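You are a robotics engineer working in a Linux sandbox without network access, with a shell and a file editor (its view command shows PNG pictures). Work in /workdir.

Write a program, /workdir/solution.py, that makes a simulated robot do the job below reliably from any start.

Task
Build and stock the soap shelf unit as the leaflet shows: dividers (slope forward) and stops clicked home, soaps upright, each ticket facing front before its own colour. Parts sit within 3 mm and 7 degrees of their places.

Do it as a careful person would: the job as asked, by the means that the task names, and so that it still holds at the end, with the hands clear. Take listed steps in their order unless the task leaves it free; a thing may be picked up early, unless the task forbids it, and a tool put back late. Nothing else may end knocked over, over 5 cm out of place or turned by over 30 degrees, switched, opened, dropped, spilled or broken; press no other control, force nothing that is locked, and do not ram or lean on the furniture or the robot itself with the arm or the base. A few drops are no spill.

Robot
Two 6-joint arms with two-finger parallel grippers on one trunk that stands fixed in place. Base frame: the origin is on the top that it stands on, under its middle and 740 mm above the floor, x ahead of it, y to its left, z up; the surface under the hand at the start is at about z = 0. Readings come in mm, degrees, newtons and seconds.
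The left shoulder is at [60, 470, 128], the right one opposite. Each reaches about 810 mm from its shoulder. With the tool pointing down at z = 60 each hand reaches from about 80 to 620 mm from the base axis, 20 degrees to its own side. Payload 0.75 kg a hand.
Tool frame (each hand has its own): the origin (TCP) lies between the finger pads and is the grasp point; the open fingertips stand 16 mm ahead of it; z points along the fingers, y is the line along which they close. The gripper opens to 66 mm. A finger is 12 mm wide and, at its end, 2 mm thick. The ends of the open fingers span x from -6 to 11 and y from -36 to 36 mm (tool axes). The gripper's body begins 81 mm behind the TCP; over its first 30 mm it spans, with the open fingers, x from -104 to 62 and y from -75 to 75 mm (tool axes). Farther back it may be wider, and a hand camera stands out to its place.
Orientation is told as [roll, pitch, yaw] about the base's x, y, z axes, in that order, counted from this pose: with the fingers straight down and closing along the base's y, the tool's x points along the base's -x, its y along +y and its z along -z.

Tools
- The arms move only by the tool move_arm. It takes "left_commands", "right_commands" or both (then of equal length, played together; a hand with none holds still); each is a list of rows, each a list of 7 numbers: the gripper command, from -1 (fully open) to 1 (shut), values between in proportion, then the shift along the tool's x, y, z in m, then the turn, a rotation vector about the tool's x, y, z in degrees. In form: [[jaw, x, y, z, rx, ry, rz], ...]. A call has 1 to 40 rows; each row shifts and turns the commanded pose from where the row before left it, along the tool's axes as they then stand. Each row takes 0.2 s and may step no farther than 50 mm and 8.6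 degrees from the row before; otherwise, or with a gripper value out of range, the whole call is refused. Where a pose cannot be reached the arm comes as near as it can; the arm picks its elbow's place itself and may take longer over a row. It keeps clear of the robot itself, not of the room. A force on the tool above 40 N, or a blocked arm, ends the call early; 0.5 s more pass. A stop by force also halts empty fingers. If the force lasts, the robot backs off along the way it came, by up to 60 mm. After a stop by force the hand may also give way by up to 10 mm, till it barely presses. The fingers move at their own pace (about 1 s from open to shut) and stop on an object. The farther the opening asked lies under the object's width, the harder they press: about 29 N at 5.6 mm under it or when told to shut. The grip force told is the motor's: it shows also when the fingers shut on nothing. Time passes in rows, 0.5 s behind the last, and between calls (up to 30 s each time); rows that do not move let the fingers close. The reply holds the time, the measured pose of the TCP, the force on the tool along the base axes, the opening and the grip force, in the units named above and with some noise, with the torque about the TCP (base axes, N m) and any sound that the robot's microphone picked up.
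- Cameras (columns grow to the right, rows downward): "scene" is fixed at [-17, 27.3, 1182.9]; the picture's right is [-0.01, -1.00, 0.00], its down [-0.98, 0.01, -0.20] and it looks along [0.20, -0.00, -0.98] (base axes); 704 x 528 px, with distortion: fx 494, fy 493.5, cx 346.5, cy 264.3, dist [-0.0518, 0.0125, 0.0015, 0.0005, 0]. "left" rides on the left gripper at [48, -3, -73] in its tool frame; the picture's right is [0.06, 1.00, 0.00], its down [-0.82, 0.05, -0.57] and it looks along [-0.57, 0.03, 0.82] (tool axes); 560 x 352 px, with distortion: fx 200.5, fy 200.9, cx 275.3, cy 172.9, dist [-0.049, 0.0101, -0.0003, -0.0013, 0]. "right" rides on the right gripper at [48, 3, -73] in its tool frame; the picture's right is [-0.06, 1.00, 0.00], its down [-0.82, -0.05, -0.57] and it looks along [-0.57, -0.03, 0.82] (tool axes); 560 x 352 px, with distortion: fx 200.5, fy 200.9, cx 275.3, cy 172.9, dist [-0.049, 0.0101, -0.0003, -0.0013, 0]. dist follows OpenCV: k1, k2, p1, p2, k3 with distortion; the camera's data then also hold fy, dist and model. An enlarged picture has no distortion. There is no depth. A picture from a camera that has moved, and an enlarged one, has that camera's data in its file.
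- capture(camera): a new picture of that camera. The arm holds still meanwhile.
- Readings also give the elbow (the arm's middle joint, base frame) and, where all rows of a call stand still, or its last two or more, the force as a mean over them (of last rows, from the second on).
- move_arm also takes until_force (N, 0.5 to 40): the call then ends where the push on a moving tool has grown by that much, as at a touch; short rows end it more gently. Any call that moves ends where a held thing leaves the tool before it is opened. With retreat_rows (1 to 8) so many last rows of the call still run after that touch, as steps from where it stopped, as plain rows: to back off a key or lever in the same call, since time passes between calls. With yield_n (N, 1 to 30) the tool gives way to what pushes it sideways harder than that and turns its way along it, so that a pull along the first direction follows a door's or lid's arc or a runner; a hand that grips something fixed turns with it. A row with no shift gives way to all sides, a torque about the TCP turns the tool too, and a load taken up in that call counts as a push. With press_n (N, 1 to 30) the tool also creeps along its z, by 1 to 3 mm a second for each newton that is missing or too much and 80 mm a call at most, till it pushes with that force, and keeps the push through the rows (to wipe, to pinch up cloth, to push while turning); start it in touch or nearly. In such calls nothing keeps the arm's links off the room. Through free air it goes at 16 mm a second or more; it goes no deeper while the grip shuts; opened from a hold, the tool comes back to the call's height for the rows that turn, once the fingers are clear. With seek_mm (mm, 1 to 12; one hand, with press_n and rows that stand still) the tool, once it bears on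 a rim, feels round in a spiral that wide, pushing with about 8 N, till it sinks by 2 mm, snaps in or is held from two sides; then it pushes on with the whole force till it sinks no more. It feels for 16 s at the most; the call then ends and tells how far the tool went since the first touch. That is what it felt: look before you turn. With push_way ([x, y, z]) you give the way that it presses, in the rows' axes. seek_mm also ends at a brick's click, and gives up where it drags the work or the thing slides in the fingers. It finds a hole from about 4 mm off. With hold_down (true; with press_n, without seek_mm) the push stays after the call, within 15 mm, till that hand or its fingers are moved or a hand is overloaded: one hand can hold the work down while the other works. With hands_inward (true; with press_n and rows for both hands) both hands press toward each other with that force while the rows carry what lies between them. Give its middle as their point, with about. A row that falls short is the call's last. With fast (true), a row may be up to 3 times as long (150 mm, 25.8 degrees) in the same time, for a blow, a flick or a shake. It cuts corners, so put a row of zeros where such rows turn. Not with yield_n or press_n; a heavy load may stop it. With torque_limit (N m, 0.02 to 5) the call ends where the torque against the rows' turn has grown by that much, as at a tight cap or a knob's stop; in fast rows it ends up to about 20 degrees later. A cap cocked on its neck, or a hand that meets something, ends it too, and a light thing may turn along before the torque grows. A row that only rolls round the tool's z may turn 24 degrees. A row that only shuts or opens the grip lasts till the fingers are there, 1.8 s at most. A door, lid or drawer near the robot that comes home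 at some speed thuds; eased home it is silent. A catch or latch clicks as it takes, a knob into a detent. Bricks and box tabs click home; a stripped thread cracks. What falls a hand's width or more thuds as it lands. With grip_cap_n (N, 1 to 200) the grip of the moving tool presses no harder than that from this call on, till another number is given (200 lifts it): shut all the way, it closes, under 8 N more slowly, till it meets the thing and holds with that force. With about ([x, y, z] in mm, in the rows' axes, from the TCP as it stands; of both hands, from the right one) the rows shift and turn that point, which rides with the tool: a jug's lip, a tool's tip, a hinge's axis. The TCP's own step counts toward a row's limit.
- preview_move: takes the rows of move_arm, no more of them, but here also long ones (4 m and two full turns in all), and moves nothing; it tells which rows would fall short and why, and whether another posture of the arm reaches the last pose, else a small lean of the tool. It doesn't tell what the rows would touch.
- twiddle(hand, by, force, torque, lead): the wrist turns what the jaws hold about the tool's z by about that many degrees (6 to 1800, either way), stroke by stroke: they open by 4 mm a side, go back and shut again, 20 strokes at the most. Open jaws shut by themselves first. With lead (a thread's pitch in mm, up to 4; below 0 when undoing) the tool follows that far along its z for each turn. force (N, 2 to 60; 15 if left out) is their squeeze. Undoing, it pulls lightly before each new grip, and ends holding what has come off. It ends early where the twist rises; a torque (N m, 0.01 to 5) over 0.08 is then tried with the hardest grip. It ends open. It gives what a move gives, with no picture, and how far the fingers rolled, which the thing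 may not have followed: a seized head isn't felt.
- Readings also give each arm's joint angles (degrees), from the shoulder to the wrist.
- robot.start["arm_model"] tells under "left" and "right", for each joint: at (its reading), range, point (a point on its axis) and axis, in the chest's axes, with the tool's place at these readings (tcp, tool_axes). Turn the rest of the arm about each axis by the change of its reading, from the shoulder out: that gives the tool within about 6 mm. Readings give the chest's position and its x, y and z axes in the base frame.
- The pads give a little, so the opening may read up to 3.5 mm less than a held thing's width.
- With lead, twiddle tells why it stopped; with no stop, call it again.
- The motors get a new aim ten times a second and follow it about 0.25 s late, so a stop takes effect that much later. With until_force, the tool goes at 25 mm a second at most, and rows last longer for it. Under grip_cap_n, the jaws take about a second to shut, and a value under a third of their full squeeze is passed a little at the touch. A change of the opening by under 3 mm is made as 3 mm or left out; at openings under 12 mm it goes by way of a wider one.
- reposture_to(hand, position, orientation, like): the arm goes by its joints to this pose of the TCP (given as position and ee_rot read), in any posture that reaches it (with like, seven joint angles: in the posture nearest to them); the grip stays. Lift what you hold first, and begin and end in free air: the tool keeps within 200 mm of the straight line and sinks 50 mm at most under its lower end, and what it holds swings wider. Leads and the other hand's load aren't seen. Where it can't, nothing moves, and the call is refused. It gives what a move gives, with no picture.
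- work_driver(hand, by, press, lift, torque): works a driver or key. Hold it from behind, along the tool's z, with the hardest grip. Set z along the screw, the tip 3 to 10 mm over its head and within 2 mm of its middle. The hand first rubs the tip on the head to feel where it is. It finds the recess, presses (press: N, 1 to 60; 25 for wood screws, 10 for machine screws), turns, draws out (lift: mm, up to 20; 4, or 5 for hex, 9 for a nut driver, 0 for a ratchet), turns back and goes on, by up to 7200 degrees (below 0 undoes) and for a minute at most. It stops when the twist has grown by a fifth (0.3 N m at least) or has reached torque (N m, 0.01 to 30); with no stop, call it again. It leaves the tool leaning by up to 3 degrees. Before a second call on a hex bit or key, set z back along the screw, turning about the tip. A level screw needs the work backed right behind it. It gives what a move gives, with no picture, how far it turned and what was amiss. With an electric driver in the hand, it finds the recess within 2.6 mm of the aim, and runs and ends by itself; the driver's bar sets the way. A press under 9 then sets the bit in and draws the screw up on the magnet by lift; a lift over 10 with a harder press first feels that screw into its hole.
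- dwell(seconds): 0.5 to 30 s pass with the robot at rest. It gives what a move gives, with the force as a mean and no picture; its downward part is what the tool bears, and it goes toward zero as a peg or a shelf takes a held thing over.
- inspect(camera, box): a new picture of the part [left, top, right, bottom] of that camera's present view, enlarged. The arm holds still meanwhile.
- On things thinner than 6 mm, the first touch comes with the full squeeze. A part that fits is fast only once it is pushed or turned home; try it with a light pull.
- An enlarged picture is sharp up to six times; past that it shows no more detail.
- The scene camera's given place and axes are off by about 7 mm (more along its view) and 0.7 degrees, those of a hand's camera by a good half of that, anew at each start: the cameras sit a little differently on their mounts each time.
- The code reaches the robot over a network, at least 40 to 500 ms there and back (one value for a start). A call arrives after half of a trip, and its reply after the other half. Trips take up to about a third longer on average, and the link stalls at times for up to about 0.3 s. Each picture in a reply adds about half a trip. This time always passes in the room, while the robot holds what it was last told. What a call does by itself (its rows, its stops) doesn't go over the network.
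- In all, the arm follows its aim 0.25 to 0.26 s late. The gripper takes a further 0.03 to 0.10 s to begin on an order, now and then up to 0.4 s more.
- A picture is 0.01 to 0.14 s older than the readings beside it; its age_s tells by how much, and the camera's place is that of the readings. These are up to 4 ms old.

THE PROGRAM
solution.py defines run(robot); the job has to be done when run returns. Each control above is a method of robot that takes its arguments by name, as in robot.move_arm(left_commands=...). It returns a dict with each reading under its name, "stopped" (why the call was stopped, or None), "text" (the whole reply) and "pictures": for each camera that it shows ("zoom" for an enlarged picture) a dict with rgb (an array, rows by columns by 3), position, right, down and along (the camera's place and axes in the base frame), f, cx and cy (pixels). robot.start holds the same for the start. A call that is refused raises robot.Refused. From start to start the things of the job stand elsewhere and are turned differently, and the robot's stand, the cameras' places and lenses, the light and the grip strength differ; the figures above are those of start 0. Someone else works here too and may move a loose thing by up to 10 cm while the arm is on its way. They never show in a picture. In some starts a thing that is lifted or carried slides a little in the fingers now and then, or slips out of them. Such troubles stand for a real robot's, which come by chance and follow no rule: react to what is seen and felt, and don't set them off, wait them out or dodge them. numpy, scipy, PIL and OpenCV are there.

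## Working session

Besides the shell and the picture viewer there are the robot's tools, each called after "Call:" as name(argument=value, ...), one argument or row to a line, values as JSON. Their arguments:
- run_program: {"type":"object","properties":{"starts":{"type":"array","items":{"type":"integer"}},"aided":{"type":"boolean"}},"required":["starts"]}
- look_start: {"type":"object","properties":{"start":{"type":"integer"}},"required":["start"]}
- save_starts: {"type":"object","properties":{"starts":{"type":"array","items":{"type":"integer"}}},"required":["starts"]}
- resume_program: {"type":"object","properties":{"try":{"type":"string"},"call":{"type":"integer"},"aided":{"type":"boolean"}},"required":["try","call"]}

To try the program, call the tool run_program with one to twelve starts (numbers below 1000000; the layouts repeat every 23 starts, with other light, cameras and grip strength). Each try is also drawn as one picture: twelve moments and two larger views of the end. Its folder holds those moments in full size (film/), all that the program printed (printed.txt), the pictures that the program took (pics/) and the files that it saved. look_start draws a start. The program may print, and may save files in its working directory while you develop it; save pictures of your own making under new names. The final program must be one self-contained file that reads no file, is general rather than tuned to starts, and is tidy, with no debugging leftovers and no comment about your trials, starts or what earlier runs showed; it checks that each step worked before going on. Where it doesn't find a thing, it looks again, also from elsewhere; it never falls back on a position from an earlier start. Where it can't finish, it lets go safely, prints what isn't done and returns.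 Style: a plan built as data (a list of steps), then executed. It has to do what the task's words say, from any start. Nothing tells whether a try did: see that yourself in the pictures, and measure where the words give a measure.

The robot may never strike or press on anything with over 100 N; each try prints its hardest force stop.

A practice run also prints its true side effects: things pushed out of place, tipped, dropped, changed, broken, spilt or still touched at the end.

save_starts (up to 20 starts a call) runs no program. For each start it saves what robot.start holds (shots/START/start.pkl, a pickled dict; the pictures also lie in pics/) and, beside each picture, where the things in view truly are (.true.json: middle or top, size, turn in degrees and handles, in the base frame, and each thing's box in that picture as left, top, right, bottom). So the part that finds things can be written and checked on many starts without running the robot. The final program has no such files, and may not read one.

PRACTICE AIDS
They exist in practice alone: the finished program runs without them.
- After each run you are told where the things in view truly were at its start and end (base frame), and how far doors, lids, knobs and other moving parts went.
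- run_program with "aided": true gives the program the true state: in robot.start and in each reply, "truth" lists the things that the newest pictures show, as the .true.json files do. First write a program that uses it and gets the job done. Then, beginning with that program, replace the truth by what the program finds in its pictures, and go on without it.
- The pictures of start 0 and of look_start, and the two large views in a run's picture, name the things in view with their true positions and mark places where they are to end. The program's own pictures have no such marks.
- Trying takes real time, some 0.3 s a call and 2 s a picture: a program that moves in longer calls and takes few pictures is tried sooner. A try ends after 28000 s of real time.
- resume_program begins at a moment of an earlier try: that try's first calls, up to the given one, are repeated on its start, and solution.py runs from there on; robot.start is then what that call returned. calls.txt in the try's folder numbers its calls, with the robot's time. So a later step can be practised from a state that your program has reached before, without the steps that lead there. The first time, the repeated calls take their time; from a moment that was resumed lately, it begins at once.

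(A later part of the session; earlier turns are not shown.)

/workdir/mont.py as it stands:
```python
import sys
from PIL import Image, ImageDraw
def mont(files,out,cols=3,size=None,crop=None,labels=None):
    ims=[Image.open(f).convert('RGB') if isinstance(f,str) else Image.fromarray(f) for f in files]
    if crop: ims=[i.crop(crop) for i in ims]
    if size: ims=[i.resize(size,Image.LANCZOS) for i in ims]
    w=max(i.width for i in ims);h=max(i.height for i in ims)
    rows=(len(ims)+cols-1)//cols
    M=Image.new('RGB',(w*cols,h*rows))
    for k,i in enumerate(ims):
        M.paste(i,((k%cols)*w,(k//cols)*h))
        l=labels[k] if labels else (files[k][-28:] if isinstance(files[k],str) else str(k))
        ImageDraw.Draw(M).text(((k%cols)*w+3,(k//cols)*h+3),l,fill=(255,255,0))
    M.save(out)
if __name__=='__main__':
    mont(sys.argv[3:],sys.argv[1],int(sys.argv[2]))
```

```bash
cd /workdir && cat src/c_models.py src/d_fitting.py
```

```text
# ---------------------------------------------------------------- shapes of the things

# Rough tones (log brightness against the table, warm, green) of each material's top and side.
TONES = {
    "table": ((0.0, -0.1, 0.0), (0.0, -0.1, 0.0)),
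    "base": ((0.0, -0.15, 0.0), (-0.9, 0.1, 0.2)),
    "slot": ((-1.5, -0.1, 0.0), (-1.5, -0.1, 0.0)),
    "wood": ((0.15, 0.65, 0.0), (-0.5, 0.7, 0.0)),
    "white": ((0.75, 0.0, 0.0), (0.0, 0.15, 0.0)),
    "grey": ((0.5, -0.1, 0.0), (-0.25, 0.1, 0.0)),
    "dark": ((-0.35, -0.1, 0.0), (-1.0, 0.1, 0.0)),
    "green": ((0.2, 0.1, 0.55), (-0.6, 0.15, 0.8)),
    "pink": ((0.5, 0.35, -0.4), (-0.25, 0.45, -0.55)),
    "orange": ((0.4, 1.05, 0.0), (-0.35, 1.4, -0.05)),
    "black": ((-1.3, 0.0, 0.0), (-1.3, 0.0, 0.0)),
    "finger": ((-2.0, 0.0, 0.0), (-2.0, 0.0, 0.0)),
}
TONE_TABLE = np.array([math.exp(light) * np.array([1, warm, green])
                       for pair in TONES.values() for light, warm, green in pair], np.float32)
TONE_INDEX = {name: 2 * i for i, name in enumerate(TONES)}
COLOURS = ("green", "pink", "orange")
CHAMFER = 1.2


class Solid:
    """A convex body with its faces, and points along its edges."""

    def __init__(self, corners, material, slots=(), spacing=1.5, edges=True):
        self.corners = np.array(corners, float)
        self.slots = np.array(slots, float).reshape(-1, 4)
        self.planes = np.unique(np.round(ConvexHull(self.corners).equations, 6) + 0.0, axis=0)
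        self.tones = TONE_INDEX[material] + (self.planes[:, 2] < 0.5)
        on = np.abs(self.corners @ self.planes[:, :3].T + self.planes[:, 3]) < 1e-2
        count = len(self.corners) if edges else 0
        lines = [(self.corners[i], self.corners[j]) for i in range(count) for j in range(i) if (on[i] & on[j]).sum() > 1]
        top = self.corners[:, 2].max()
        for x, y, half_x, half_y in self.slots:
            for wider in (0, CHAMFER):
                rim = [np.array([x + i * (half_x + wider), y + j * (half_y + wider), top - CHAMFER + wider])
                       for i, j in ((1, 1), (1, -1), (-1, -1), (-1, 1))]
                lines += [(rim[i], rim[i - 1]) for i in range(4)]
        points, ways, numbers = [np.zeros((0, 3))], [np.zeros((0, 3))], [np.zeros(0, int)]
        for number, (a, b) in enumerate(lines):
            count = max(2, int(np.linalg.norm(b - a) / spacing))
            points.append(a + (b - a) * ((np.arange(count) + 0.5) / count)[:, None])
            ways.append(np.tile(unit(b - a), (count, 1)))
            numbers.append(np.full(count, number))
        self.points, self.ways, self.lines = (np.concatenate(part) for part in (points, ways, numbers))

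    def depth(self, points):
        """Distance of points from the body, at the least; below zero inside."""
        return (points @ self.planes[:, :3].T + self.planes[:, 3]).max(-1)

    def hit(self, origin, rays):
        """Ray lengths to the surface (inf on a miss) and the tones found there."""
        slope = rays @ self.planes[:, :3].T
        slope[np.abs(slope) < 1e-9] = 1e-9
        length = -(self.planes[:, :3] @ origin + self.planes[:, 3]) / slope
        entry = np.where(slope < 0, length, -np.inf)
        face, near = entry.argmax(1), entry.max(1)
        near = np.where((near < np.where(slope > 0, length, np.inf).min(1)) & (near > 0), near, np.inf)
        tones = self.tones[face]
        if len(self.slots):
            deeper = near + CHAMFER / np.maximum(-rays[:, 2], 1e-3)
            entered = self.in_slot(origin + rays * np.minimum(near, 1e6)[:, None], CHAMFER)
            sunk = entered & self.in_slot(origin + rays * np.minimum(deeper, 1e6)[:, None], 0)
            near, tones = np.where(entered, deeper, near), np.where(sunk, TONE_INDEX["slot"], tones)
        return near, tones

    def in_slot(self, points, wider):
        return np.all(np.abs(points[:, None, :2] - self.slots[:, :2]) < self.slots[:, 2:] + wider, -1).any(1)


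def block(xs, ys, zs, material, **options):
    return Solid([(x, y, z) for x in xs for y in ys for z in zs], material, **options)


@dataclass(frozen=True)
class Shape:
    """A part's body. Its frame lies in the middle of its foot: x across its faces, z up."""
    kind: str
    solids: tuple
    thickness: float
    length: float
    height: float


def plate_shape(kind, material, thickness, length, height, *extras):
    body = block((-thickness / 2, thickness / 2), (-length / 2, length / 2), (0, height), material)
    return Shape(kind, (body,) + extras, thickness, length, height)


DIVIDER_OUTLINE = ((-50, 0), (50, 0), (50, 30), (14, 58), (-46, 58), (-50, 54))
DIVIDER = Shape("divider", (Solid([(x, y, z) for x in (-2, 2) for y, z in DIVIDER_OUTLINE], "white"),), 4, 100, 58)
FRONT_STOP = plate_shape("front stop", "grey", 4, 48, 34)
RIB = Solid([(x, y, z) for y in (-1.5, 1.5) for x, z in ((2, 10), (16, 10), (2, 40))], "dark")
BACK_STOP = plate_shape("back stop", "dark", 4, 36, 60, RIB)
TICKETS = {colour: plate_shape("ticket", colour, 3, 48, 34) for colour in COLOURS}
SOAP_BANDS = [block(xs, (-26.9, 26.9), (0, 12), "white") for xs in ((-13.55, -13.3), (13.3, 13.55))]
SOAPS = {colour: plate_shape("soap", colour, 27, 54, 84, *SOAP_BANDS) for colour in COLOURS}

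TABLE = block((-3000, 3000), (-3000, 3000), (-50, 0), "table", edges=False)

# The base's frame lies on the table under its middle, x toward its back, y to the left.
DECK = 18.0
SLOT_FLOOR = 9.0
LANES = (64.0, 0.0, -64.0)
DIVIDER_YS = (96.0, 32.0, -32.0, -96.0)
DIVIDER_X, BACK_STOP_X, FRONT_STOP_X, TICKET_X = 9.1, 33.2, -28.0, -57.1
RIM = 0.3
BASE_SLOTS = [(DIVIDER_X, y, 50 + RIM, 2 + RIM) for y in DIVIDER_YS] + [
    (x, y, shape.thickness / 2 + RIM, shape.length / 2 + RIM) for y in LANES
    for x, shape in ((BACK_STOP_X, BACK_STOP), (FRONT_STOP_X, FRONT_STOP), (TICKET_X, TICKETS["green"]))]
BASE = block((-72, 72), (-112, 112), (0, DECK), "base", slots=BASE_SLOTS)

# The rack's frame lies on the table under its middle ticket, x toward the dividers.
RACK_TOP, RACK_FLOOR = 14.0, 6.0
RACK = block((-17, 255), (-98, 98), (0, RACK_TOP), "wood", spacing=2.5)
RACK_DIVIDER_XS = (130.0, 166.0, 202.0, 238.0)
RACK_FRONT_STOP_X, RACK_BACK_STOP_X = 40.0, 80.0


def wedge(material, *sections, **options):
    """Convex body through rectangles (z, xs, ys)."""
    return Solid([(x, y, z) for z, xs, ys in sections for x in xs for y in ys], material, **options)


# The hand in the tool's frame: one finger with the grip shut, and the body behind the fingers.
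TIP = 16.0
FINGER_END, FINGER_WAIST = (TIP, (-1.1, 9.1), (0, 1.4)), (-24, (-14.8, 17.2), (3.9, 19.5))
FINGER_ROOT = wedge("finger", (-22, (-15, 18), (3.7, 20)), (-50, (-27, 28), (6.5, 37)), (-81, (-27, 28), (9, 42)), spacing=4)
FINGER_SEEN = (wedge("black", FINGER_END, FINGER_WAIST, spacing=1.0), FINGER_ROOT)
FINGER = (wedge("finger", (TIP, (-6, 10), (-0.4, 2.2)), (-24, (-16, 18), (3.3, 20.3)), spacing=3), FINGER_ROOT)
HAND_BODY = (block((-104, 62), (-75, 75), (-200, -81), "finger", spacing=10),
             block((34, 62), (-16, 16), (-81, -66), "finger", spacing=8))


def fingers(opening, solids=FINGER):
    """Both fingers as (solid, frame in the tool)."""
    sides = frame((0, opening / 2, 0)), frame((0, -opening / 2, 0), np.diag([1.0, -1.0, 1.0]))
    return [(solid, side) for side in sides for solid in solids]


def hand(opening):
    return fingers(opening) + [(solid, np.eye(4)) for solid in HAND_BODY]


def placed(shape, pose):
    return [(solid, pose) for solid in shape.solids]


def moved(t, bodies):
    return [(solid, t @ pose) for solid, pose in bodies]


def cast(rays, bodies):
    """Lengths and tones of what the camera's rays meet first among bodies in the camera's frame."""
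    nearest, tones = np.full(len(rays), np.inf), np.zeros(len(rays), int)
    for solid, pose in bodies:
        length, tone = solid.hit(-pose[:3, 3] @ pose[:3, :3], rays @ pose[:3, :3])
        closer = length < nearest
        nearest[closer], tones[closer] = length[closer], tone[closer]
    return nearest, tones
# ---------------------------------------------------------------- fitting shapes to a picture

@dataclass
class Edges:
    """Points on a model's edges that a picture should show; a contrast of zero means either way."""
    points: np.ndarray
    ways: np.ndarray
    lines: np.ndarray
    contrast: np.ndarray


@dataclass
class Fit:
    """A model's frame in the camera, what the picture tells of it, and how much of it was seen."""
    pose: np.ndarray
    information: np.ndarray
    seen: int
    share: float


def normals_of(picture, pose, points, ways):
    pixels = picture.project(apply(pose, points))
    along = unit(picture.project(apply(pose, points + 0.2 * ways)) - pixels)
    return pixels, np.stack([-along[:, 1], along[:, 0]], 1)


def visible_edges(picture, pose, model, scenery, screens):
    """The model's edge points in view. Scenery (model's frame) and screens (camera's) only hide."""
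    points = np.concatenate([apply(t, solid.points) for solid, t in model])
    ways = np.concatenate([solid.ways @ t[:3, :3].T for solid, t in model])
    lines = np.concatenate([solid.lines + 200 * i for i, (solid, _) in enumerate(model)])
    seen = apply(pose, points)
    pixels, normals = normals_of(picture, pose, points, ways)
    keep = (seen[:, 2] > 20) & picture.holds(pixels, 4) & (np.abs(np.sum(unit(seen) * (ways @ pose[:3, :3].T), 1)) < 0.97)
    points, ways, lines, seen, pixels, normals = (a[keep] for a in (points, ways, lines, seen, pixels, normals))
    bodies = moved(pose, model + scenery) + screens
    distance = np.linalg.norm(seen, axis=1)
    keep = cast(unit(seen), bodies)[0] > distance - 0.3
    points, ways, lines, seen, pixels, normals = (a[keep] for a in (points, ways, lines, seen, pixels, normals))
    side = normals * (0.25 * picture.focal[0] / seen[:, 2])[:, None]
    ahead, behind = (cast(unit(picture.rays(pixels + s)), bodies)[1] for s in (side, -side))
    contrast = (TONE_TABLE[ahead] - TONE_TABLE[behind]) / (TONE_TABLE[ahead, :1] + TONE_TABLE[behind, :1]) * (2, 3, 3)
    contrast = unit(contrast) * (np.linalg.norm(contrast, axis=1) > 0.3)[:, None]
    keep = (ahead != behind) & (np.maximum(ahead, behind) < TONE_INDEX["finger"])
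    return Edges(points[keep], ways[keep], lines[keep], contrast[keep])


def edge_responses(picture, pose, edges, reach):
    """For each point, how well the picture shows its edge at offsets along its normal."""
    pixels, normals = normals_of(picture, pose, edges.points, edges.ways)
    offsets = np.arange(-math.ceil(reach) - 1.5, math.ceil(reach) + 1.6, 0.5)
    spots = pixels[:, None] + normals[:, None] * offsets[:, None]
    along = np.stack([normals[:, 1], -normals[:, 0]], 1)[:, None]
    profile = sum(picture.sample(spots + k * along) for k in (-1, 0, 1)) / 3
    profile = profile / profile[..., :1].mean(1, keepdims=True)
    rise = (profile[:, 5:-1] + profile[:, 6:] + profile[:, 4:-2] - profile[:, :-6] - profile[:, 1:-5] - profile[:, 2:-4]) / 3
    rise = np.where(edges.contrast.any(1)[:, None], np.einsum("noc,nc->no", rise, edges.contrast),
                    np.linalg.norm(rise, axis=2))
    return pixels, normals, offsets[3:-3], rise * picture.holds(spots[:, 3:-3], 1.5)


def edge_peaks(offsets, rise, reach):
    """Offset and strength of the best edge on each normal; near ones count for more."""
    peak = (rise[:, 1:-1] >= rise[:, :-2]) & (rise[:, 1:-1] > rise[:, 2:])
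    worth = np.sqrt(np.clip(rise[:, 1:-1], 0, 0.6)) * peak * np.exp(-0.5 * (offsets[1:-1] / reach) ** 2)
    best, row = worth.argmax(1), np.arange(len(rise))
    before, at, after = rise[row, best], rise[row, best + 1], rise[row, best + 2]
    fine = 0.25 * (before - after) / np.minimum(before - 2 * at + after, -1e-6)
    return offsets[best + 1] + np.clip(fine, -0.25, 0.25), np.where(worth[row, best] > 0, at, 0.0)


def edge_slopes(picture, pose, points, normals):
    """Pixels that each point moves along its normal per mm and degree of the model."""
    seen = apply(pose, points)
    pixels = picture.project(seen)
    slope = np.stack([np.sum((picture.project(seen + 0.01 * pose[:3, i]) - pixels) * normals, 1) for i in range(3)], 1) * 100
    return np.hstack([slope, np.radians(np.cross(points, slope))])


def fit_edges(picture, guess, doubt, model, scenery=(), screens=(), reaches=(8, 5, 3, 2, 1.5), start=None):
    """Fit a model's frame in the camera to the picture; doubt is the covariance of the guess."""
    pose, prior = guess if start is None else start, np.linalg.inv(doubt)
    information, good = np.zeros((6, 6)), np.zeros(0, bool)
    for round_, reach in enumerate(reaches):
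        if round_ % 2 == 0:
            edges = visible_edges(picture, pose, model, list(scenery), list(screens))
        if len(edges.points) < 6:
            return Fit(guess, np.zeros((6, 6)), 0, 0.0)
        pixels, normals, offsets, rise = edge_responses(picture, pose, edges, reach)
        found, strength = edge_peaks(offsets, rise, reach)
        slopes = edge_slopes(picture, pose, edges.points, normals)
        # The points of one edge err together, so a long edge counts for less than its length.
        crowd = np.bincount(edges.lines)[edges.lines]
        blur = 0.25 + 0.1 * picture.focal[0] / apply(pose, edges.points)[:, 2]
        trust = np.clip((strength - 0.04) / 0.2, 0, 1) / blur ** 2 / (1 + crowd / 4)
        off, step = untwist(inverse(guess) @ pose), np.zeros(6)
        for scale in (reach, reach, reach / 1.5, reach / 2, reach / 2):
            miss = found - slopes @ step
            weight = trust / (1 + (miss / (scale * np.maximum(blur / 0.5, 1))) ** 2) ** 2
            information = slopes.T @ (slopes * weight[:, None])
            step = np.linalg.solve(information + prior, slopes.T @ (weight * found) - prior @ off)
        pose = pose @ twist(step)
        good = (np.abs(found - slopes @ step) < 2.5 * blur) & (strength > 0.08)
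    return Fit(pose, information, int(good.sum()), float(good.mean()))


def spread(shift, angle):
    """Covariance of a frame from the spreads of its three shifts and three turns."""
    return np.diag(np.r_[np.broadcast_to(shift, 3), np.broadcast_to(angle, 3)].astype(float) ** 2)


def adjoint(t):
    """Matrix that carries a small motion (mm, degrees) of frame t into the frame that t is given in."""
    r = t[:3, :3]
    return np.block([[r, np.radians(np.cross(t[:3, 3], r.T).T)], [np.zeros((3, 3)), r]])


def carried(doubt, t):
    a = adjoint(t)
    return a @ doubt @ a.T
```

```bash
cd /workdir && cat src/e_survey.py src/f_finding.py
```

```text
# ---------------------------------------------------------------- calibration of arms and cameras

SIDES = ("left", "right")


def tool_reading(reply, side):
    rotation = Rotation.from_euler("xyz", reply[side + "_ee_rot"], degrees=True).as_matrix()
    return frame(reply[side + "_position"], rotation @ DOWN)


def gravity_torques(shoulder, q):
    """Rough load on each joint from the arm's own weight, in N m."""
    tool, points, axes = chain(shoulder, q)
    masses = ((1, (points[1] + points[2]) / 2, 0.8), (2, 0.6 * points[2] + 0.4 * points[3], 0.8),
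              (5, points[4] + 70 * tool[:3, 2], 1.0))
    torques = np.zeros(6)
    for last, centre, kilograms in masses:
        lever = (centre - points) / 1000
        torques[:last + 1] += (9.81 * kilograms * (axes[:, 1] * lever[:, 0] - axes[:, 0] * lever[:, 1]))[:last + 1]
    return torques


class Survey:
    """Joint offsets, camera mounts and fixture frames, estimated together from all fits so far."""

    ARM_SPREAD = [1.5, 1.5, 1.5, 4, 3, 3] + [1e-3, 0.1, 0.15, 0.3, 0.3, 1e-3] + [3, 3, 4, 0.4, 0.4, 0.4]
    UNMODELLED = spread(0.3, 0.1)

    def __init__(self, start):
        chest = np.array(start["chest position"], float)
        self.shoulders = {side: chest + start["arm_model"][side]["point"][1] for side in SIDES}
        self.mounts = {side: inverse(tool_reading(start, side)) @ Picture(start["pictures"][side]).pose for side in SIDES}
        self.first = {"left": 0, "right": 18, "scene": 36}
        self.spreads = np.array(2 * self.ARM_SPREAD + [6, 6, 9, 0.6, 0.6, 0.6])
        self.values = np.zeros(len(self.spreads))
        self.doubt = np.diag(self.spreads ** 2)
        self.fixtures = {}
        self.sightings = []

    def set_fixture(self, name, pose, shift=25.0, angle=4.0):
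        """Begin a new estimate of where a fixture stands."""
        self.fixtures[name] = (len(self.values), flat(pose[0, 3], pose[1, 3], yaw_of(pose)))
        self.spreads = np.r_[self.spreads, shift, shift, angle]
        self.values = np.r_[self.values, 0, 0, 0]
        self.solve()

    def standing(self, fixture):
        first, origin = fixture
        return origin @ flat(*self.values[first:first + 3])

    def fixture(self, name):
        return self.standing(self.fixtures[name])

    def true_joints(self, side, q):
        own = self.values[self.first[side]:]
        return q + own[:6] + own[6:12] * gravity_torques(self.shoulders[side], q)

    def tool(self, side, q):
        """Where the tool truly is when the joints read q."""
        return chain(self.shoulders[side], self.true_joints(side, q))[0]

    def joints(self, side, tool):
        """The joint readings at which the tool truly is at this frame."""
        true = joints_for(self.shoulders[side], tool)
        return 2 * true - self.true_joints(side, true)

    def mount(self, side):
        first = self.first[side]
        return self.mounts[side] @ twist(self.values[first + 12:first + 18])

    def stance(self, camera, picture):
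        """What the readings say of a picture's camera: its frame, or its arm's joints and their loads."""
        if camera == "scene":
            return picture.pose
        q = joints_for(self.shoulders[camera], picture.pose @ inverse(self.mounts[camera]))
        return q, gravity_torques(self.shoulders[camera], q)

    def viewpoint(self, camera, stance):
        """A camera's true frame, and how each estimated value moves it."""
        first, slopes = self.first[camera], np.zeros((6, len(self.values)))
        if camera == "scene":
            pose = stance @ twist(self.values[first:first + 6])
            slopes[:, first:first + 6] = adjoint(pose)
            return pose, slopes
        q, load = stance
        own = self.values[first:]
        tool, points, axes = chain(self.shoulders[camera], q + own[:6] + own[6:12] * load)
        pose = tool @ self.mount(camera)
        screws = np.vstack([np.radians(np.cross(points, axes)).T, axes.T])
        slopes[:, first:first + 18] = np.hstack([screws, screws * load, adjoint(pose)])
        return pose, slopes

    def camera(self, camera, picture):
        return self.viewpoint(camera, self.stance(camera, picture))[0]

    def expected(self, camera, stance, fixture):
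        """A fixture's frame (with none, the tool's) in the camera, and its slopes."""
        if fixture is None:
            first, slopes = self.first[camera], np.zeros((6, len(self.values)))
            slopes[:, first + 12:first + 18] = -adjoint(self.mount(camera))
            return inverse(self.mount(camera)), slopes
        pose, slopes = self.viewpoint(camera, stance)
        standing = self.standing(fixture)
        slopes = -adjoint(inverse(standing)) @ slopes
        slopes[[0, 1, 5], fixture[0] + np.arange(3)] = 1
        return inverse(pose) @ standing, slopes

    def predict(self, camera, picture, name):
        """The frame in the camera at which to look for a fixture (or the fingers), and its doubt."""
        pose, slopes = self.expected(camera, self.stance(camera, picture), self.fixtures.get(name))
        return pose, slopes @ self.doubt @ slopes.T + self.UNMODELLED

    def add(self, camera, picture, name, fit):
        floor = self.UNMODELLED if name in self.fixtures else spread(0.15, 0.2)
        weight = np.linalg.solve(np.eye(6) + fit.information @ floor / 2, fit.information / 2)
        self.sightings.append((camera, self.stance(camera, picture), self.fixtures.get(name), inverse(fit.pose), weight))

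    def solve(self, rounds=2):
        for round_ in range(rounds):
            matrix = np.diag(self.spreads ** -2.0)
            pull = -matrix @ self.values
            for camera, stance, fixture, seen, weight in self.sightings:
                pose, slopes = self.expected(camera, stance, fixture)
                miss = untwist(seen @ pose)
                if round_ >= rounds / 2:
                    weight = weight / (1 + miss @ weight @ miss / 30)
                matrix += slopes.T @ weight @ slopes
                pull -= slopes.T @ weight @ miss
            self.doubt = np.linalg.inv(matrix)
            self.values = self.values + self.doubt @ pull
# ---------------------------------------------------------------- finding things roughly

BENCH = Grid((-40, -640), (640, 560), 2.0)


def ramp(values, zero, one):
    return np.clip((values - zero) / (one - zero), 0, 1).astype(np.float32)


def likeness(picture):
    """For each colour, how surely each pixel has it (0 to 1), with the camera's cast taken out."""
    warm, green = (picture.tones[..., i] / (picture.tones[..., 0] + 5) for i in (1, 2))
    grey = (np.abs(warm) < 0.35) & (np.abs(green) < 0.12)
    if grey.mean() > 0.1:
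        warm, green = warm - np.median(warm[grey]), green - np.median(green[grey])
    level = 1 - ramp(np.abs(green), 0.1, 0.2)
    return {"green": ramp(green - 0.3 * np.abs(warm), 0.05, 0.2), "pink": ramp(-green - 0.12 * np.abs(warm), 0.04, 0.14),
            "orange": ramp(warm, 0.3, 0.6) * level, "wood": ramp(warm, 0.15, 0.35) * level}


def contrast_pattern(inside, around):
    return inside / inside.sum() - around / around.sum()


def slot_pattern(x, y):
    slots = np.any([(abs(x - a) < w + 0.5) & (abs(y - b) < n + 0.5) for a, b, w, n in BASE.slots], 0)
    return contrast_pattern(slots, (abs(x) < 70) & (abs(y) < 110) & ~slots)


def board_pattern(x, y):
    (x0, y0), (x1, y1) = RACK.corners.min(0)[:2], RACK.corners.max(0)[:2]
    outside = np.maximum(np.maximum(x0 - x, x - x1), np.maximum(y0 - y, y - y1))
    return contrast_pattern((outside < 0) & (outside > -25), (outside > 0) & (outside < 20))


def find_base(picture, camera, grid, yaws, within=np.inf, screens=()):
    """Score and frame of the base's pattern of dark slots."""
    light, covered = from_above(picture, camera, grid, DECK, picture.tones[..., 0])
    rays = unit(apply(inverse(camera), grid.points(DECK))).reshape(-1, 3)
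    covered &= np.isinf(cast(rays, screens)[0]).reshape(covered.shape)
    light = np.log(np.where(covered, light, np.median(light))).astype(np.float32)
    dark = np.clip(cv2.morphologyEx(light, cv2.MORPH_BLACKHAT, np.ones((7, 7))), 0, 0.6)
    return best_match(dark * covered, grid, slot_pattern, yaws, 135, within)


def find_rack(picture, camera, passed=()):
    """Score and frame of a wooden board of the rack's size, away from the frames already passed over."""
    grid = Grid(BENCH.low, BENCH.high, 4.0)
    wood, covered = from_above(picture, camera, grid, RACK_TOP, likeness(picture)["wood"])
    for pose in passed:
        covered &= RACK.depth(apply(inverse(pose), grid.points(RACK_TOP / 2))) > 10
    return best_match(wood * covered, grid, board_pattern, np.arange(-30, 31, 2), 300)


def outline(picture, pose, solid):
    """Corner pixels of a convex body's outline; pose is its frame in the camera."""
    return cv2.convexHull(picture.project(apply(pose, solid.corners)).astype(np.float32))[:, 0]


def filled(polygon, size):
    mask = np.zeros(size[::-1], np.uint8)
    return cv2.fillConvexPoly(mask, np.round(polygon * 16).astype(np.int32), 1, shift=4).astype(np.float32)


def point_at(picture, camera, pixel, z):
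    """The point at height z that a pixel shows."""
    ray = camera[:3, :3] @ picture.rays(pixel)
    return camera[:3, 3] + ray * (z - camera[2, 3]) / min(ray[2], -1e-3)


def match_outline(picture, camera, image, pixel, solid, rests):
    """Gain, fill and frame of the rest, near a pixel, in which a body's outline covers most of an image."""
    best = (-np.inf, 0.0, None)
    for rest in rests:
        centre = apply(rest, solid.corners).mean(0)
        pose = shifted(rest, point_at(picture, camera, pixel, centre[2]) - centre)
        polygon = outline(picture, inverse(camera) @ pose, solid)
        corner, size = np.floor(polygon.min(0)), np.ceil(np.ptp(polygon, axis=0)).astype(int) + 2
        if size.max() > picture.size.max():
            continue
        pattern, room = filled(polygon - corner, size), int(size.max() * 0.5)
        window = cv2.warpAffine(2 * image - 1, np.c_[np.eye(2), room - corner], tuple(size + 2 * room), borderValue=-0.3)
        _, gain, _, spot = cv2.minMaxLoc(cv2.matchTemplate(window, pattern, cv2.TM_CCORR))
        if gain > best[0]:
            place = point_at(picture, camera, pixel + np.subtract(spot, room), centre[2])
            best = (gain, (gain / pattern.sum() + 1) / 2, shifted(rest, place - centre))
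    return best


def find_coloured(picture, camera, image, solid, rests, most=8):
    """Frames at which a body's outline is filled with a colour and stands free of it."""
    image, untried, found = image.copy(), image.copy(), []
    for _ in range(most):
        _, strength, _, pixel = cv2.minMaxLoc(cv2.blur(untried, (9, 9)))
        if strength < 0.55:
            break
        _, fill, pose = match_outline(picture, camera, image, np.array(pixel, float), solid, rests)
        if pose is not None:
            middle = picture.project(apply(inverse(camera) @ pose, solid.corners.mean(0)))
            _, fill, pose = match_outline(picture, camera, image, middle, solid, rests)
        cv2.circle(untried, pixel, 8, 0, -1)
        if pose is None:
            continue
        polygon = outline(picture, inverse(camera) @ pose, solid)
        inside, near, far = (filled(polygon.mean(0) + (polygon - polygon.mean(0)) * k, picture.size) for k in (1, 1.2, 1.6))
        untried *= 1 - near
        if fill > 0.62 and np.sum(image * (far - near)) < 0.4 * np.sum(far - near):
            found.append((fill, pose))
            image *= 1 - inside
    return found
```

```bash
cd /workdir && cat src/g_arm.py src/h_room.py exp/e4.py exp/rec.py dev.py
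```

```text
# ---------------------------------------------------------------- moving one arm

WIDEST = 66.0


def tool_at(position, yaw=0.0, tilt=0.0):
    """A tool frame pointing down; a tilt leans the wrist toward the hand camera's side."""
    return frame(position, turn(2, yaw) @ turn(1, -tilt) @ DOWN)


class Arm:
    """One arm, led ahead of its wanted joint angles by as much as friction holds each joint back."""

    SLACK = np.array([0.12, 0.9, 0.5, 0.2, 0.3, 0.2])
    SCATTER = np.array([0.05, 0.3, 0.12, 0.1, 0.1, 0.12])
    SAG = np.array([0, -0.22, 0, 0, 0, 0])
    CHOICES = [np.flatnonzero([number >> joint & 1 for joint in range(6)]) for number in range(1, 64)]

    def __init__(self, robot, survey, side):
        self.robot, self.survey, self.side = robot, survey, side
        self.shoulder = survey.shoulders[side]
        self.outward = 1 if side == "left" else -1
        self.sounds = ""
        self.read(robot.start)
        self.aim, self.opening = self.q.copy(), WIDEST
        self.leads = np.array([-self.SLACK, self.SLACK]) - self.sag(self.q)

    def read(self, reply):
        self.reply = reply
        self.width = reply[self.side + "_gripper_width"]
        self.q = joints_for(self.shoulder, tool_reading(reply, self.side))

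    @property
    def tool(self):
        return self.survey.tool(self.side, self.q)

    def sag(self, q):
        return self.SAG * gravity_torques(self.shoulder, q)

    def led(self, q, way):
        """The command under which the joints arrive at q, each moving its way (-1 to 1)."""
        return q + self.sag(q) + self.leads.mean(0) + way * (self.leads[1] - self.leads[0]) / 2

    def line(self, tool, step=12.0, start=None):
        """Joint angles along the straight way to a tool frame."""
        start = self.tool if start is None else start
        count = int(np.linalg.norm(tool[:3, 3] - start[:3, 3]) / step) + 1
        return [self.survey.joints(self.side, between(start, tool, (i + 1) / count)) for i in range(count)]

    def rows(self, aims):
        """The rows that take the command through these joint angles, each with the angles at its end."""
        rows, last = [], self.aim
        for aim in aims:
            for count in itertools.count(1):
                stops = [last + (aim - last) * i / count for i in range(count + 1)]
                tools = [chain(self.shoulder, q)[0] for q in stops]
                steps = np.array([untwist(inverse(a) @ b) for a, b in zip(tools, tools[1:])])
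                if np.linalg.norm(steps[:, :3], axis=1).max() < 40 and np.linalg.norm(steps[:, 3:], axis=1).max() < 8.4:
                    break
            jaw = 1 - 2 * self.opening / WIDEST
            rows += [[jaw, *(step[:3] / 1000).tolist(), *step[3:].tolist()] for step in steps]
            last = aim
        return rows

    def command(self, aims, **options):
        """Send the command through these joint angles; False if the robot cut the move short."""
        rows = self.rows(aims)
        for first in range(0, len(rows), 40):
            self.read(self.robot.move_arm(**{self.side + "_commands": rows[first:first + 40]}, **options))
            self.sounds += str(self.reply.get("sound", ""))
            if self.reply["stopped"] or "out of reach" in self.reply["text"]:
                self.aim = self.led(self.q, 0)
                return False
        self.aim = aims[-1]
        return True

    def follow(self, path, learn=True, **options):
        """Move through joint angles, and learn the leads from where the joints come to rest."""
        aims, last, way = [], self.q, np.zeros(6)
        for q in path:
            moving = np.abs(q - last) > 0.02
            turned = np.where(moving, np.sign(q - last), way)
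            if np.any(turned != way):
                aims.append(self.led(last, 0.8 * turned + 0.2 * way))
            last, way = q, turned
            aims.append(self.led(q, way))
        if not self.command(aims + aims[-1:], **options):
            return False
        if learn:
            self.leads += np.clip(last - self.q, -1.5, 1.5) * np.abs(way) * (0.55 + 0.25 * np.outer([-1, 1], way))
            self.leads[0] = np.minimum(self.leads[0], self.leads[1] - self.SLACK * 0.6)
        return True

    def go(self, tool, step=12.0, **options):
        return self.follow(self.line(tool, step), **options)

    def miss(self, tool, point):
        """Shift (of a point of the tool) and turn, in the robot's axes, still wanting to a tool frame."""
        now = self.tool
        turned = Rotation.from_matrix(tool[:3, :3] @ now[:3, :3].T).as_rotvec(degrees=True)
        return np.r_[apply(tool, point) - apply(now, point), turned]

    def correction(self, tool, point, slack):
        """The small move of as few joints as pays, toward a tool frame."""
        now, points, axes = chain(self.shoulder, self.survey.true_joints(self.side, self.q))
        slopes = np.vstack([np.radians(np.cross(axes, apply(now, point) - points)).T, axes.T]) / slack[:, None]
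        miss, best = self.miss(tool, point) / slack, (np.inf, None)
        for joints in self.CHOICES:
            step = np.zeros(6)
            step[joints] = np.linalg.lstsq(slopes[:, joints], miss, rcond=None)[0]
            cost = np.sum((slopes @ step - miss) ** 2) + np.sum((slopes[:, joints] * self.SCATTER[joints]) ** 2)
            if cost < best[0]:
                best = (cost, step)
        return self.q + best[1]

    def settle(self, tool, point, slack, tries=6):
        """Correct until a point of the tool is where it should be, within a slack for each shift and turn."""
        slack = np.array(slack, float)
        for _ in range(tries):
            if np.all(np.abs(self.miss(tool, point)) < slack):
                return True
            self.follow([self.correction(tool, point, slack)])
        return bool(np.all(np.abs(self.miss(tool, point)) < slack))

    def set_jaw(self, opening, **options):
        self.opening = float(np.clip(opening, 0, WIDEST))
        self.command([self.led(self.q, 0)] * 4, **options)

    def park(self):
        """Draw the hand up and in, then swing it out to its own side."""
        parked = joints_for(self.shoulder, tool_at((300, 520 * self.outward, 250), 10 * self.outward))
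        self.follow([np.r_[self.q[0], parked[1:5], self.q[5]], parked])
# ---------------------------------------------------------------- what stands where

@dataclass(eq=False)
class Part:
    """A part with its holder (a fixture, a hand or the table) and its frame in the holder's."""
    shape: Shape
    holder: str
    pose: np.ndarray


FIXTURES = {"base": BASE, "rack": RACK}
HERE = np.eye(4)
BACKDROP = (block((-900, 900), (-900, 900), (300, 350), "table", edges=False), HERE)


def racked_parts():
    rows = [(DIVIDER, x, 0.0) for x in RACK_DIVIDER_XS]
    rows += [(shape, x, y) for shape, x in ((FRONT_STOP, RACK_FRONT_STOP_X), (BACK_STOP, RACK_BACK_STOP_X)) for y in LANES]
    rows += [(TICKETS[colour], 0.0, y) for colour, y in zip(("orange", "green", "pink"), LANES)]
    return [Part(shape, "rack", flat(x, y, 0, RACK_FLOOR)) for shape, x, y in rows]


class Room:
    """The robot's picture of the bench, kept up to date from its cameras."""

    def __init__(self, robot):
        self.robot = robot
        self.survey = Survey(robot.start)
        self.arms = {side: Arm(robot, self.survey, side) for side in SIDES}
        self.parts = []

    def frame_of(self, holder):
        if holder in self.arms:
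            return self.arms[holder].tool
        return self.survey.fixture(holder) if holder in FIXTURES else HERE

    def pose_of(self, part):
        return self.frame_of(part.holder) @ part.pose

    def bodies_on(self, holder, without=None):
        """A holder's own body and its parts, in the holder's frame."""
        own = [(FIXTURES[holder], HERE)] if holder in FIXTURES else []
        return own + [body for part in self.parts if part.holder == holder and part is not without
                      for body in placed(part.shape, part.pose)]

    def bodies(self, holders, without=None):
        return [body for holder in holders if holder in self.survey.fixtures or holder not in FIXTURES
                for body in moved(self.frame_of(holder), self.bodies_on(holder, without))]

    def hand_screens(self, camera, without=None):
        """The fingers and what they hold, in their own camera's frame."""
        if camera not in self.arms:
            return []
        bodies = fingers(self.arms[camera].width) + self.bodies_on(camera, without)
        return moved(inverse(self.survey.mount(camera)), bodies)

    def capture(self, camera):
        return Picture(self.robot.capture(camera=camera)["pictures"][camera])

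    def zoom(self, camera, picture, points, margin=6):
        """An enlarged picture of the points (camera's frame) of a wide one."""
        pixels = picture.project(points)
        low = np.clip(pixels.min(0) - margin, 0, picture.size - 24)
        high = np.clip(pixels.max(0) + margin, low + 24, picture.size)
        return Picture(self.robot.inspect(camera=camera, box=[int(v) for v in (*low, *high)])["pictures"]["zoom"])

    def fit_fixture(self, camera, picture, name, start=None):
        guess, doubt = self.survey.predict(camera, picture, name)
        others = self.bodies([holder for holder in (*FIXTURES, "table") if holder != name])
        scenery = [(TABLE, HERE)] + moved(inverse(self.frame_of(name)), others)
        centre = np.linalg.norm(guess[:3, 3])
        reach = np.clip(3 * math.sqrt(np.trace(doubt[:3, :3])) * picture.focal[0] / centre, 4, 20)
        reaches = (reach, reach, reach / 1.5, reach / 2, 3, 2, 1.5, 1.5) if reach > 5 else (4, 3, 2, 1.5)
        return fit_edges(picture, guess, 4 * doubt, self.bodies_on(name), scenery, self.hand_screens(camera), reaches, start)

    def note(self, camera, picture, name, fit):
        self.survey.add(camera, picture, name, fit)
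        self.survey.solve()

    def fit_fingers(self, side, wide):
        """Learn how the camera sits on the hand from the fingertips."""
        model, mount = fingers(self.arms[side].width, FINGER_SEEN), self.survey.mount(side)
        tips = np.concatenate([apply(pose, solid.corners[solid.corners[:, 2] > 0]) for solid, pose in model])
        picture = self.zoom(side, wide, apply(inverse(mount), tips), 40)
        guess, doubt = self.survey.predict(side, picture, "fingers")
        fits = [fit_edges(picture, guess, doubt, model, [BACKDROP], [], (24, 16, 10, 6, 4, 3, 2, 2), guess @ frame((x, y, 0)))
                for x, y in ((0, 0), (4, 0), (-4, 0), (0, 4), (0, -4))]
        fit = max(fits, key=lambda fit: fit.seen)
        if fit.share > 0.6:
            self.note(side, picture, "fingers", fit)
        return fit
LOG=open('log.txt','w')
def say(*a):
    LOG.write(' '.join(np.array2string(np.asarray(x),precision=2,suppress_small=True) if isinstance(x,np.ndarray) else f'{x:.2f}' if isinstance(x,float) else str(x) for x in a)+'\n');LOG.flush()
def run(robot):
    robot=Recorder(robot)
    try: body(robot)
    finally: robot.save()
def body(robot):
    R=Room(robot);S=R.survey;A=R.arms;h='left';a=A[h]
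    def snap(tag):
        robot.tag=(tag,pickle_state());
    def pickle_state(): return dict(mount=S.mount(h),tool=a.tool,base=S.fixture('base'),rack=S.fixture('rack'),width=a.width,parts=[(p.shape.kind,p.holder,p.pose) for p in R.parts])
    for x in A.values(): x.park()
    p=R.capture('scene')
    S.set_fixture('base',find_base(p,p.pose,BENCH,np.arange(-20,21,2))[1]);S.set_fixture('rack',find_rack(p,p.pose)[1]);R.parts=racked_parts()
    for n in FIXTURES:
        z=R.zoom('scene',p,apply(inverse(p.pose)@S.fixture(n),FIXTURES[n].corners),14);f=R.fit_fixture('scene',z,n,inverse(z.pose)@S.fixture(n) if n=='base' else inverse(z.pose)@S.fixtures[n][1]);R.note('scene',z,n,f);say(n,f.seen,f.share)
    def look(n,first=False,zoom=None):
        snap(n);w=R.capture(h);st=None
        if first:
            f=R.fit_fingers(h,w);say('fingers',f.seen,f.share,S.mount(h)[:3,3])
            cam=inverse(S.fixture('base'))@S.camera(h,w)
            st=inverse(cam)@find_base(w,cam,Grid((-130,-170),(130,170),2),np.arange(-12,13,2),31,R.hand_screens(h))[1]
        g=S.predict(h,w,n)[0];f=R.fit_fixture(h,w,n,st);say('look',n,untwist(inverse(g)@f.pose),f.seen,f.share)
        R.note(h,w,n,f)
        if zoom is not None: R.zoom(h,w,apply(inverse(S.mount(h)),zoom),10)
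        return S.camera(h,w)@f.pose
    def travel(T,z=170):
        up=shifted(a.tool,(0,0,max(0,z-a.tool[2,3])));over=shifted(T,(0,0,max(0,z-T[2,3])))
        a.follow(a.line(up,30)+[S.joints(h,over)]*2+a.line(T,25,over));say('travel',a.miss(T,(0,0,0)))
    c=S.fixture('base')[:3,3]
    for k,(dx,dy,z,yaw,tilt) in enumerate([(0,70,130,-80,10),(-20,80,110,0,0),(-30,70,110,-45,20)]):
        travel(tool_at((c[0]+dx,c[1]+dy,z),yaw,tilt),130);look('base',k==0)
    def st(tag,T,pt):
        say(tag,'miss',a.miss(T,pt),'aim-q',a.aim-a.q,'w',a.width,'F',np.array(a.reply['left_ft_force']),[l for l in a.reply['text'].split('\n') if not l.startswith(('left_','right_','chest','time','left joints'))])
    def settle(T,pt,sl,n=6):
        for i in range(n):
            if a.settle(T,pt,sl,1):break
            st(' settle',T,pt)
        st(' settled',T,pt)
    for part,target,gz in((R.parts[0],flat(DIVIDER_X,96,90,6),52),(R.parts[4],flat(FRONT_STOP_X,64,0,6),32),(R.parts[7],flat(BACK_STOP_X,64,0,6),56),(R.parts[11],flat(TICKET_X,64,0,6),32)):
        G=tool_at((0,0,gz),-90);foot=inverse(G)[:3,3];box=[[x,y,z] for x in(0,55) for y in(-25,25) for z in(-5,50)]
        a.opening=18
        travel(shifted(R.pose_of(part)@G,(0,0,60)),150);L=look('rack');R.fit_fingers(h,R.capture(h))
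        T=L@part.pose@G;a.go(shifted(T,(0,0,28)));L=look('rack');T=L@part.pose@G
        a.go(T,8);st('down',T,(0,0,0));settle(T,(0,0,0),(.7,.7,1.5,1.2,1.2,.7));L=look('rack',zoom=box)
        src=L@part.pose;T=a.tool;a.set_jaw(0);st('shut',T,(0,0,0));part.holder,part.pose=h,inverse(a.tool)@src;say('held',untwist(G@part.pose));look('rack',zoom=box)
        for dz in(5,12,40):
            a.go(shifted(T,(0,0,dz)),6);st('lift',shifted(T,(0,0,dz)),foot)
        look('rack',zoom=box)
        P=part.pose.copy();P[1,3]=0;part.pose=inverse(G);part.pose[[0,2],3]=P[[0,2],3];G=inverse(part.pose);foot=part.pose[:3,3]
        travel(shifted(S.fixture('base')@target@G,(0,0,60 if part.shape is not DIVIDER else 30)),150);L=look('base',zoom=box)
        T=L@target@G;a.go(shifted(T,(0,0,15)));settle(shifted(T,(0,0,14)),foot,(.8,.8,1.5,1,1,.6));L=look('base',zoom=box);T=L@target@G
        settle(shifted(T,(0,0,13)),foot,(.5,.5,1.2,1,1,.4));look('base',zoom=box)
        a.go(shifted(T,(0,0,6)),4,learn=False);st('enter',T,foot);look('base',zoom=box)
        if a.miss(T,foot)[2]>-9:
            for dz in(2,-2,-6,-10,-15,-20,-26,-32,-40):
                ok=a.follow([S.joints(h,shifted(T,(0,0,dz)))],learn=False);st('push %d'%dz,T,foot)
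                if 'click' in a.reply['text'] or not ok or (part.shape.kind=='ticket' and dz<-5):break
            look('base',zoom=box)
        a.set_jaw(16);st('open',T,foot);part.holder,part.pose='base',target;look('base',zoom=box)
        a.go(shifted(T,(0,0,50)));look('base')
    a.park();snap('end');p=R.capture('scene');R.zoom('scene',p,apply(inverse(p.pose)@S.fixture('base'),BASE.corners),20)
    say(S.values[:18],S.fixture('base')[:3,3],S.fixture('rack')[:3,3])
import pickle as _pk
class Recorder:
    def __init__(self, robot):
        self._r = robot; self.start = robot.start; self.Refused = robot.Refused; self.log = []; self.tag = None
        self._add('start', {}, robot.start)
    def _add(self, name, k, r):
        c = dict(r); c.pop('text', None) if name in ('capture', 'inspect') else None
        if isinstance(c.get('pictures'), dict):
            c['pictures'] = {n: {a: (cv2.imencode('.png', b)[1].tobytes() if a == 'rgb' else b) for a, b in p.items()} for n, p in c['pictures'].items()}
        self.log.append((name, k, c, self.tag))
    def __getattr__(self, name):
        f = getattr(self._r, name)
        def g(**k):
            r = f(**k); self._add(name, k, r); return r
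        return g
    def save(self):
        _pk.dump(self.log, open('log.pkl', 'wb'))
import json, pickle, numpy as np, cv2
from PIL import Image
from mont import mont
np.set_printoptions(precision=2,suppress=True,linewidth=160)
def loadpic(p):
    p=p.replace('.png','')
    d=json.load(open(p+'.json')); d['rgb']=np.array(Image.open(p+'.png').convert('RGB')); return d
def proj(d,P):
    P=np.asarray(P,float)
    R=np.array([d['right'],d['down'],d['along']]); q=(P-np.array(d['position']))@R.T
    x=q[...,0]/q[...,2];y=q[...,1]/q[...,2]
    if 'dist' in d:
        k1,k2,p1,p2,k3=d['dist'];r=x*x+y*y;s=1+k1*r+k2*r*r
        x,y=x*s+2*p1*x*y+p2*(r+2*x*x),y*s+p1*(r+2*y*y)+2*p2*x*y
    return np.stack([d['f']*x+d['cx'],d.get('fy',d['f'])*y+d['cy']],-1)
def back(d,uv,z):
    uv=np.asarray(uv,float);R=np.array([d['right'],d['down'],d['along']])
    r=np.stack([(uv[...,0]-d['cx'])/d['f'],(uv[...,1]-d['cy'])/d['f'],np.ones(uv.shape[:-1])],-1)@R
    p=np.array(d['position']);return p+r*((z-p[2])/r[...,2])[...,None]
def rect(d,c,yaw,z,hx,hy,s):
    a=np.radians(yaw);xs=np.arange(hx,-hx,-1/s);ys=np.arange(hy,-hy,-1/s)
    X,Y=np.meshgrid(xs,ys,indexing='ij')
    P=np.stack([c[0]+X*np.cos(a)-Y*np.sin(a),c[1]+X*np.sin(a)+Y*np.cos(a),np.full_like(X,z)],-1)
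    uv=proj(d,P).astype(np.float32)
    return cv2.remap(d['rgb'],uv[...,0],uv[...,1],cv2.INTER_CUBIC)
import glob
def lastrun(n=1): return sorted(glob.glob('/workdir/runs/*'))[-n]
def loadlog(d):
    if isinstance(d,int): d=glob.glob('/workdir/runs/%03d_*'%d)[0]
    return pickle.load(open(d+'/log.pkl','rb'))
def picof(e,name=None):
    ps=e[2]['pictures'];p=dict(ps[name] if name else list(ps.values())[0])
    p['rgb']=cv2.imdecode(np.frombuffer(p['rgb'],np.uint8),1);return p
def overlay(p,pose,model,scenery=(),screens=(),scale=2,gain=None,img=None,col=(0,255,0)):
    import lib
    e=lib.visible_edges(p,pose,list(model),list(scenery),list(screens))
    if img is None:
        im=p.rgb.astype(float);g=gain or 130/np.percentile(im,75);im=np.clip(im*g,0,255).astype(np.uint8)
        im=cv2.resize(im,None,fx=scale,fy=scale,interpolation=cv2.INTER_CUBIC)
    else: im=img
    for u in p.project(lib.apply(pose,e.points)):
        u=(u+.5)*scale-.5
        cv2.circle(im,(int(u[0]*16),int(u[1]*16)),10,col,-1,cv2.LINE_AA,4)
    return im
def rd(r,h):
    import lib
    return lib.frame(r[h+'_position'],lib.Rotation.from_euler('xyz',r[h+'_ee_rot'],degrees=True).as_matrix()@lib.DOWN)
```

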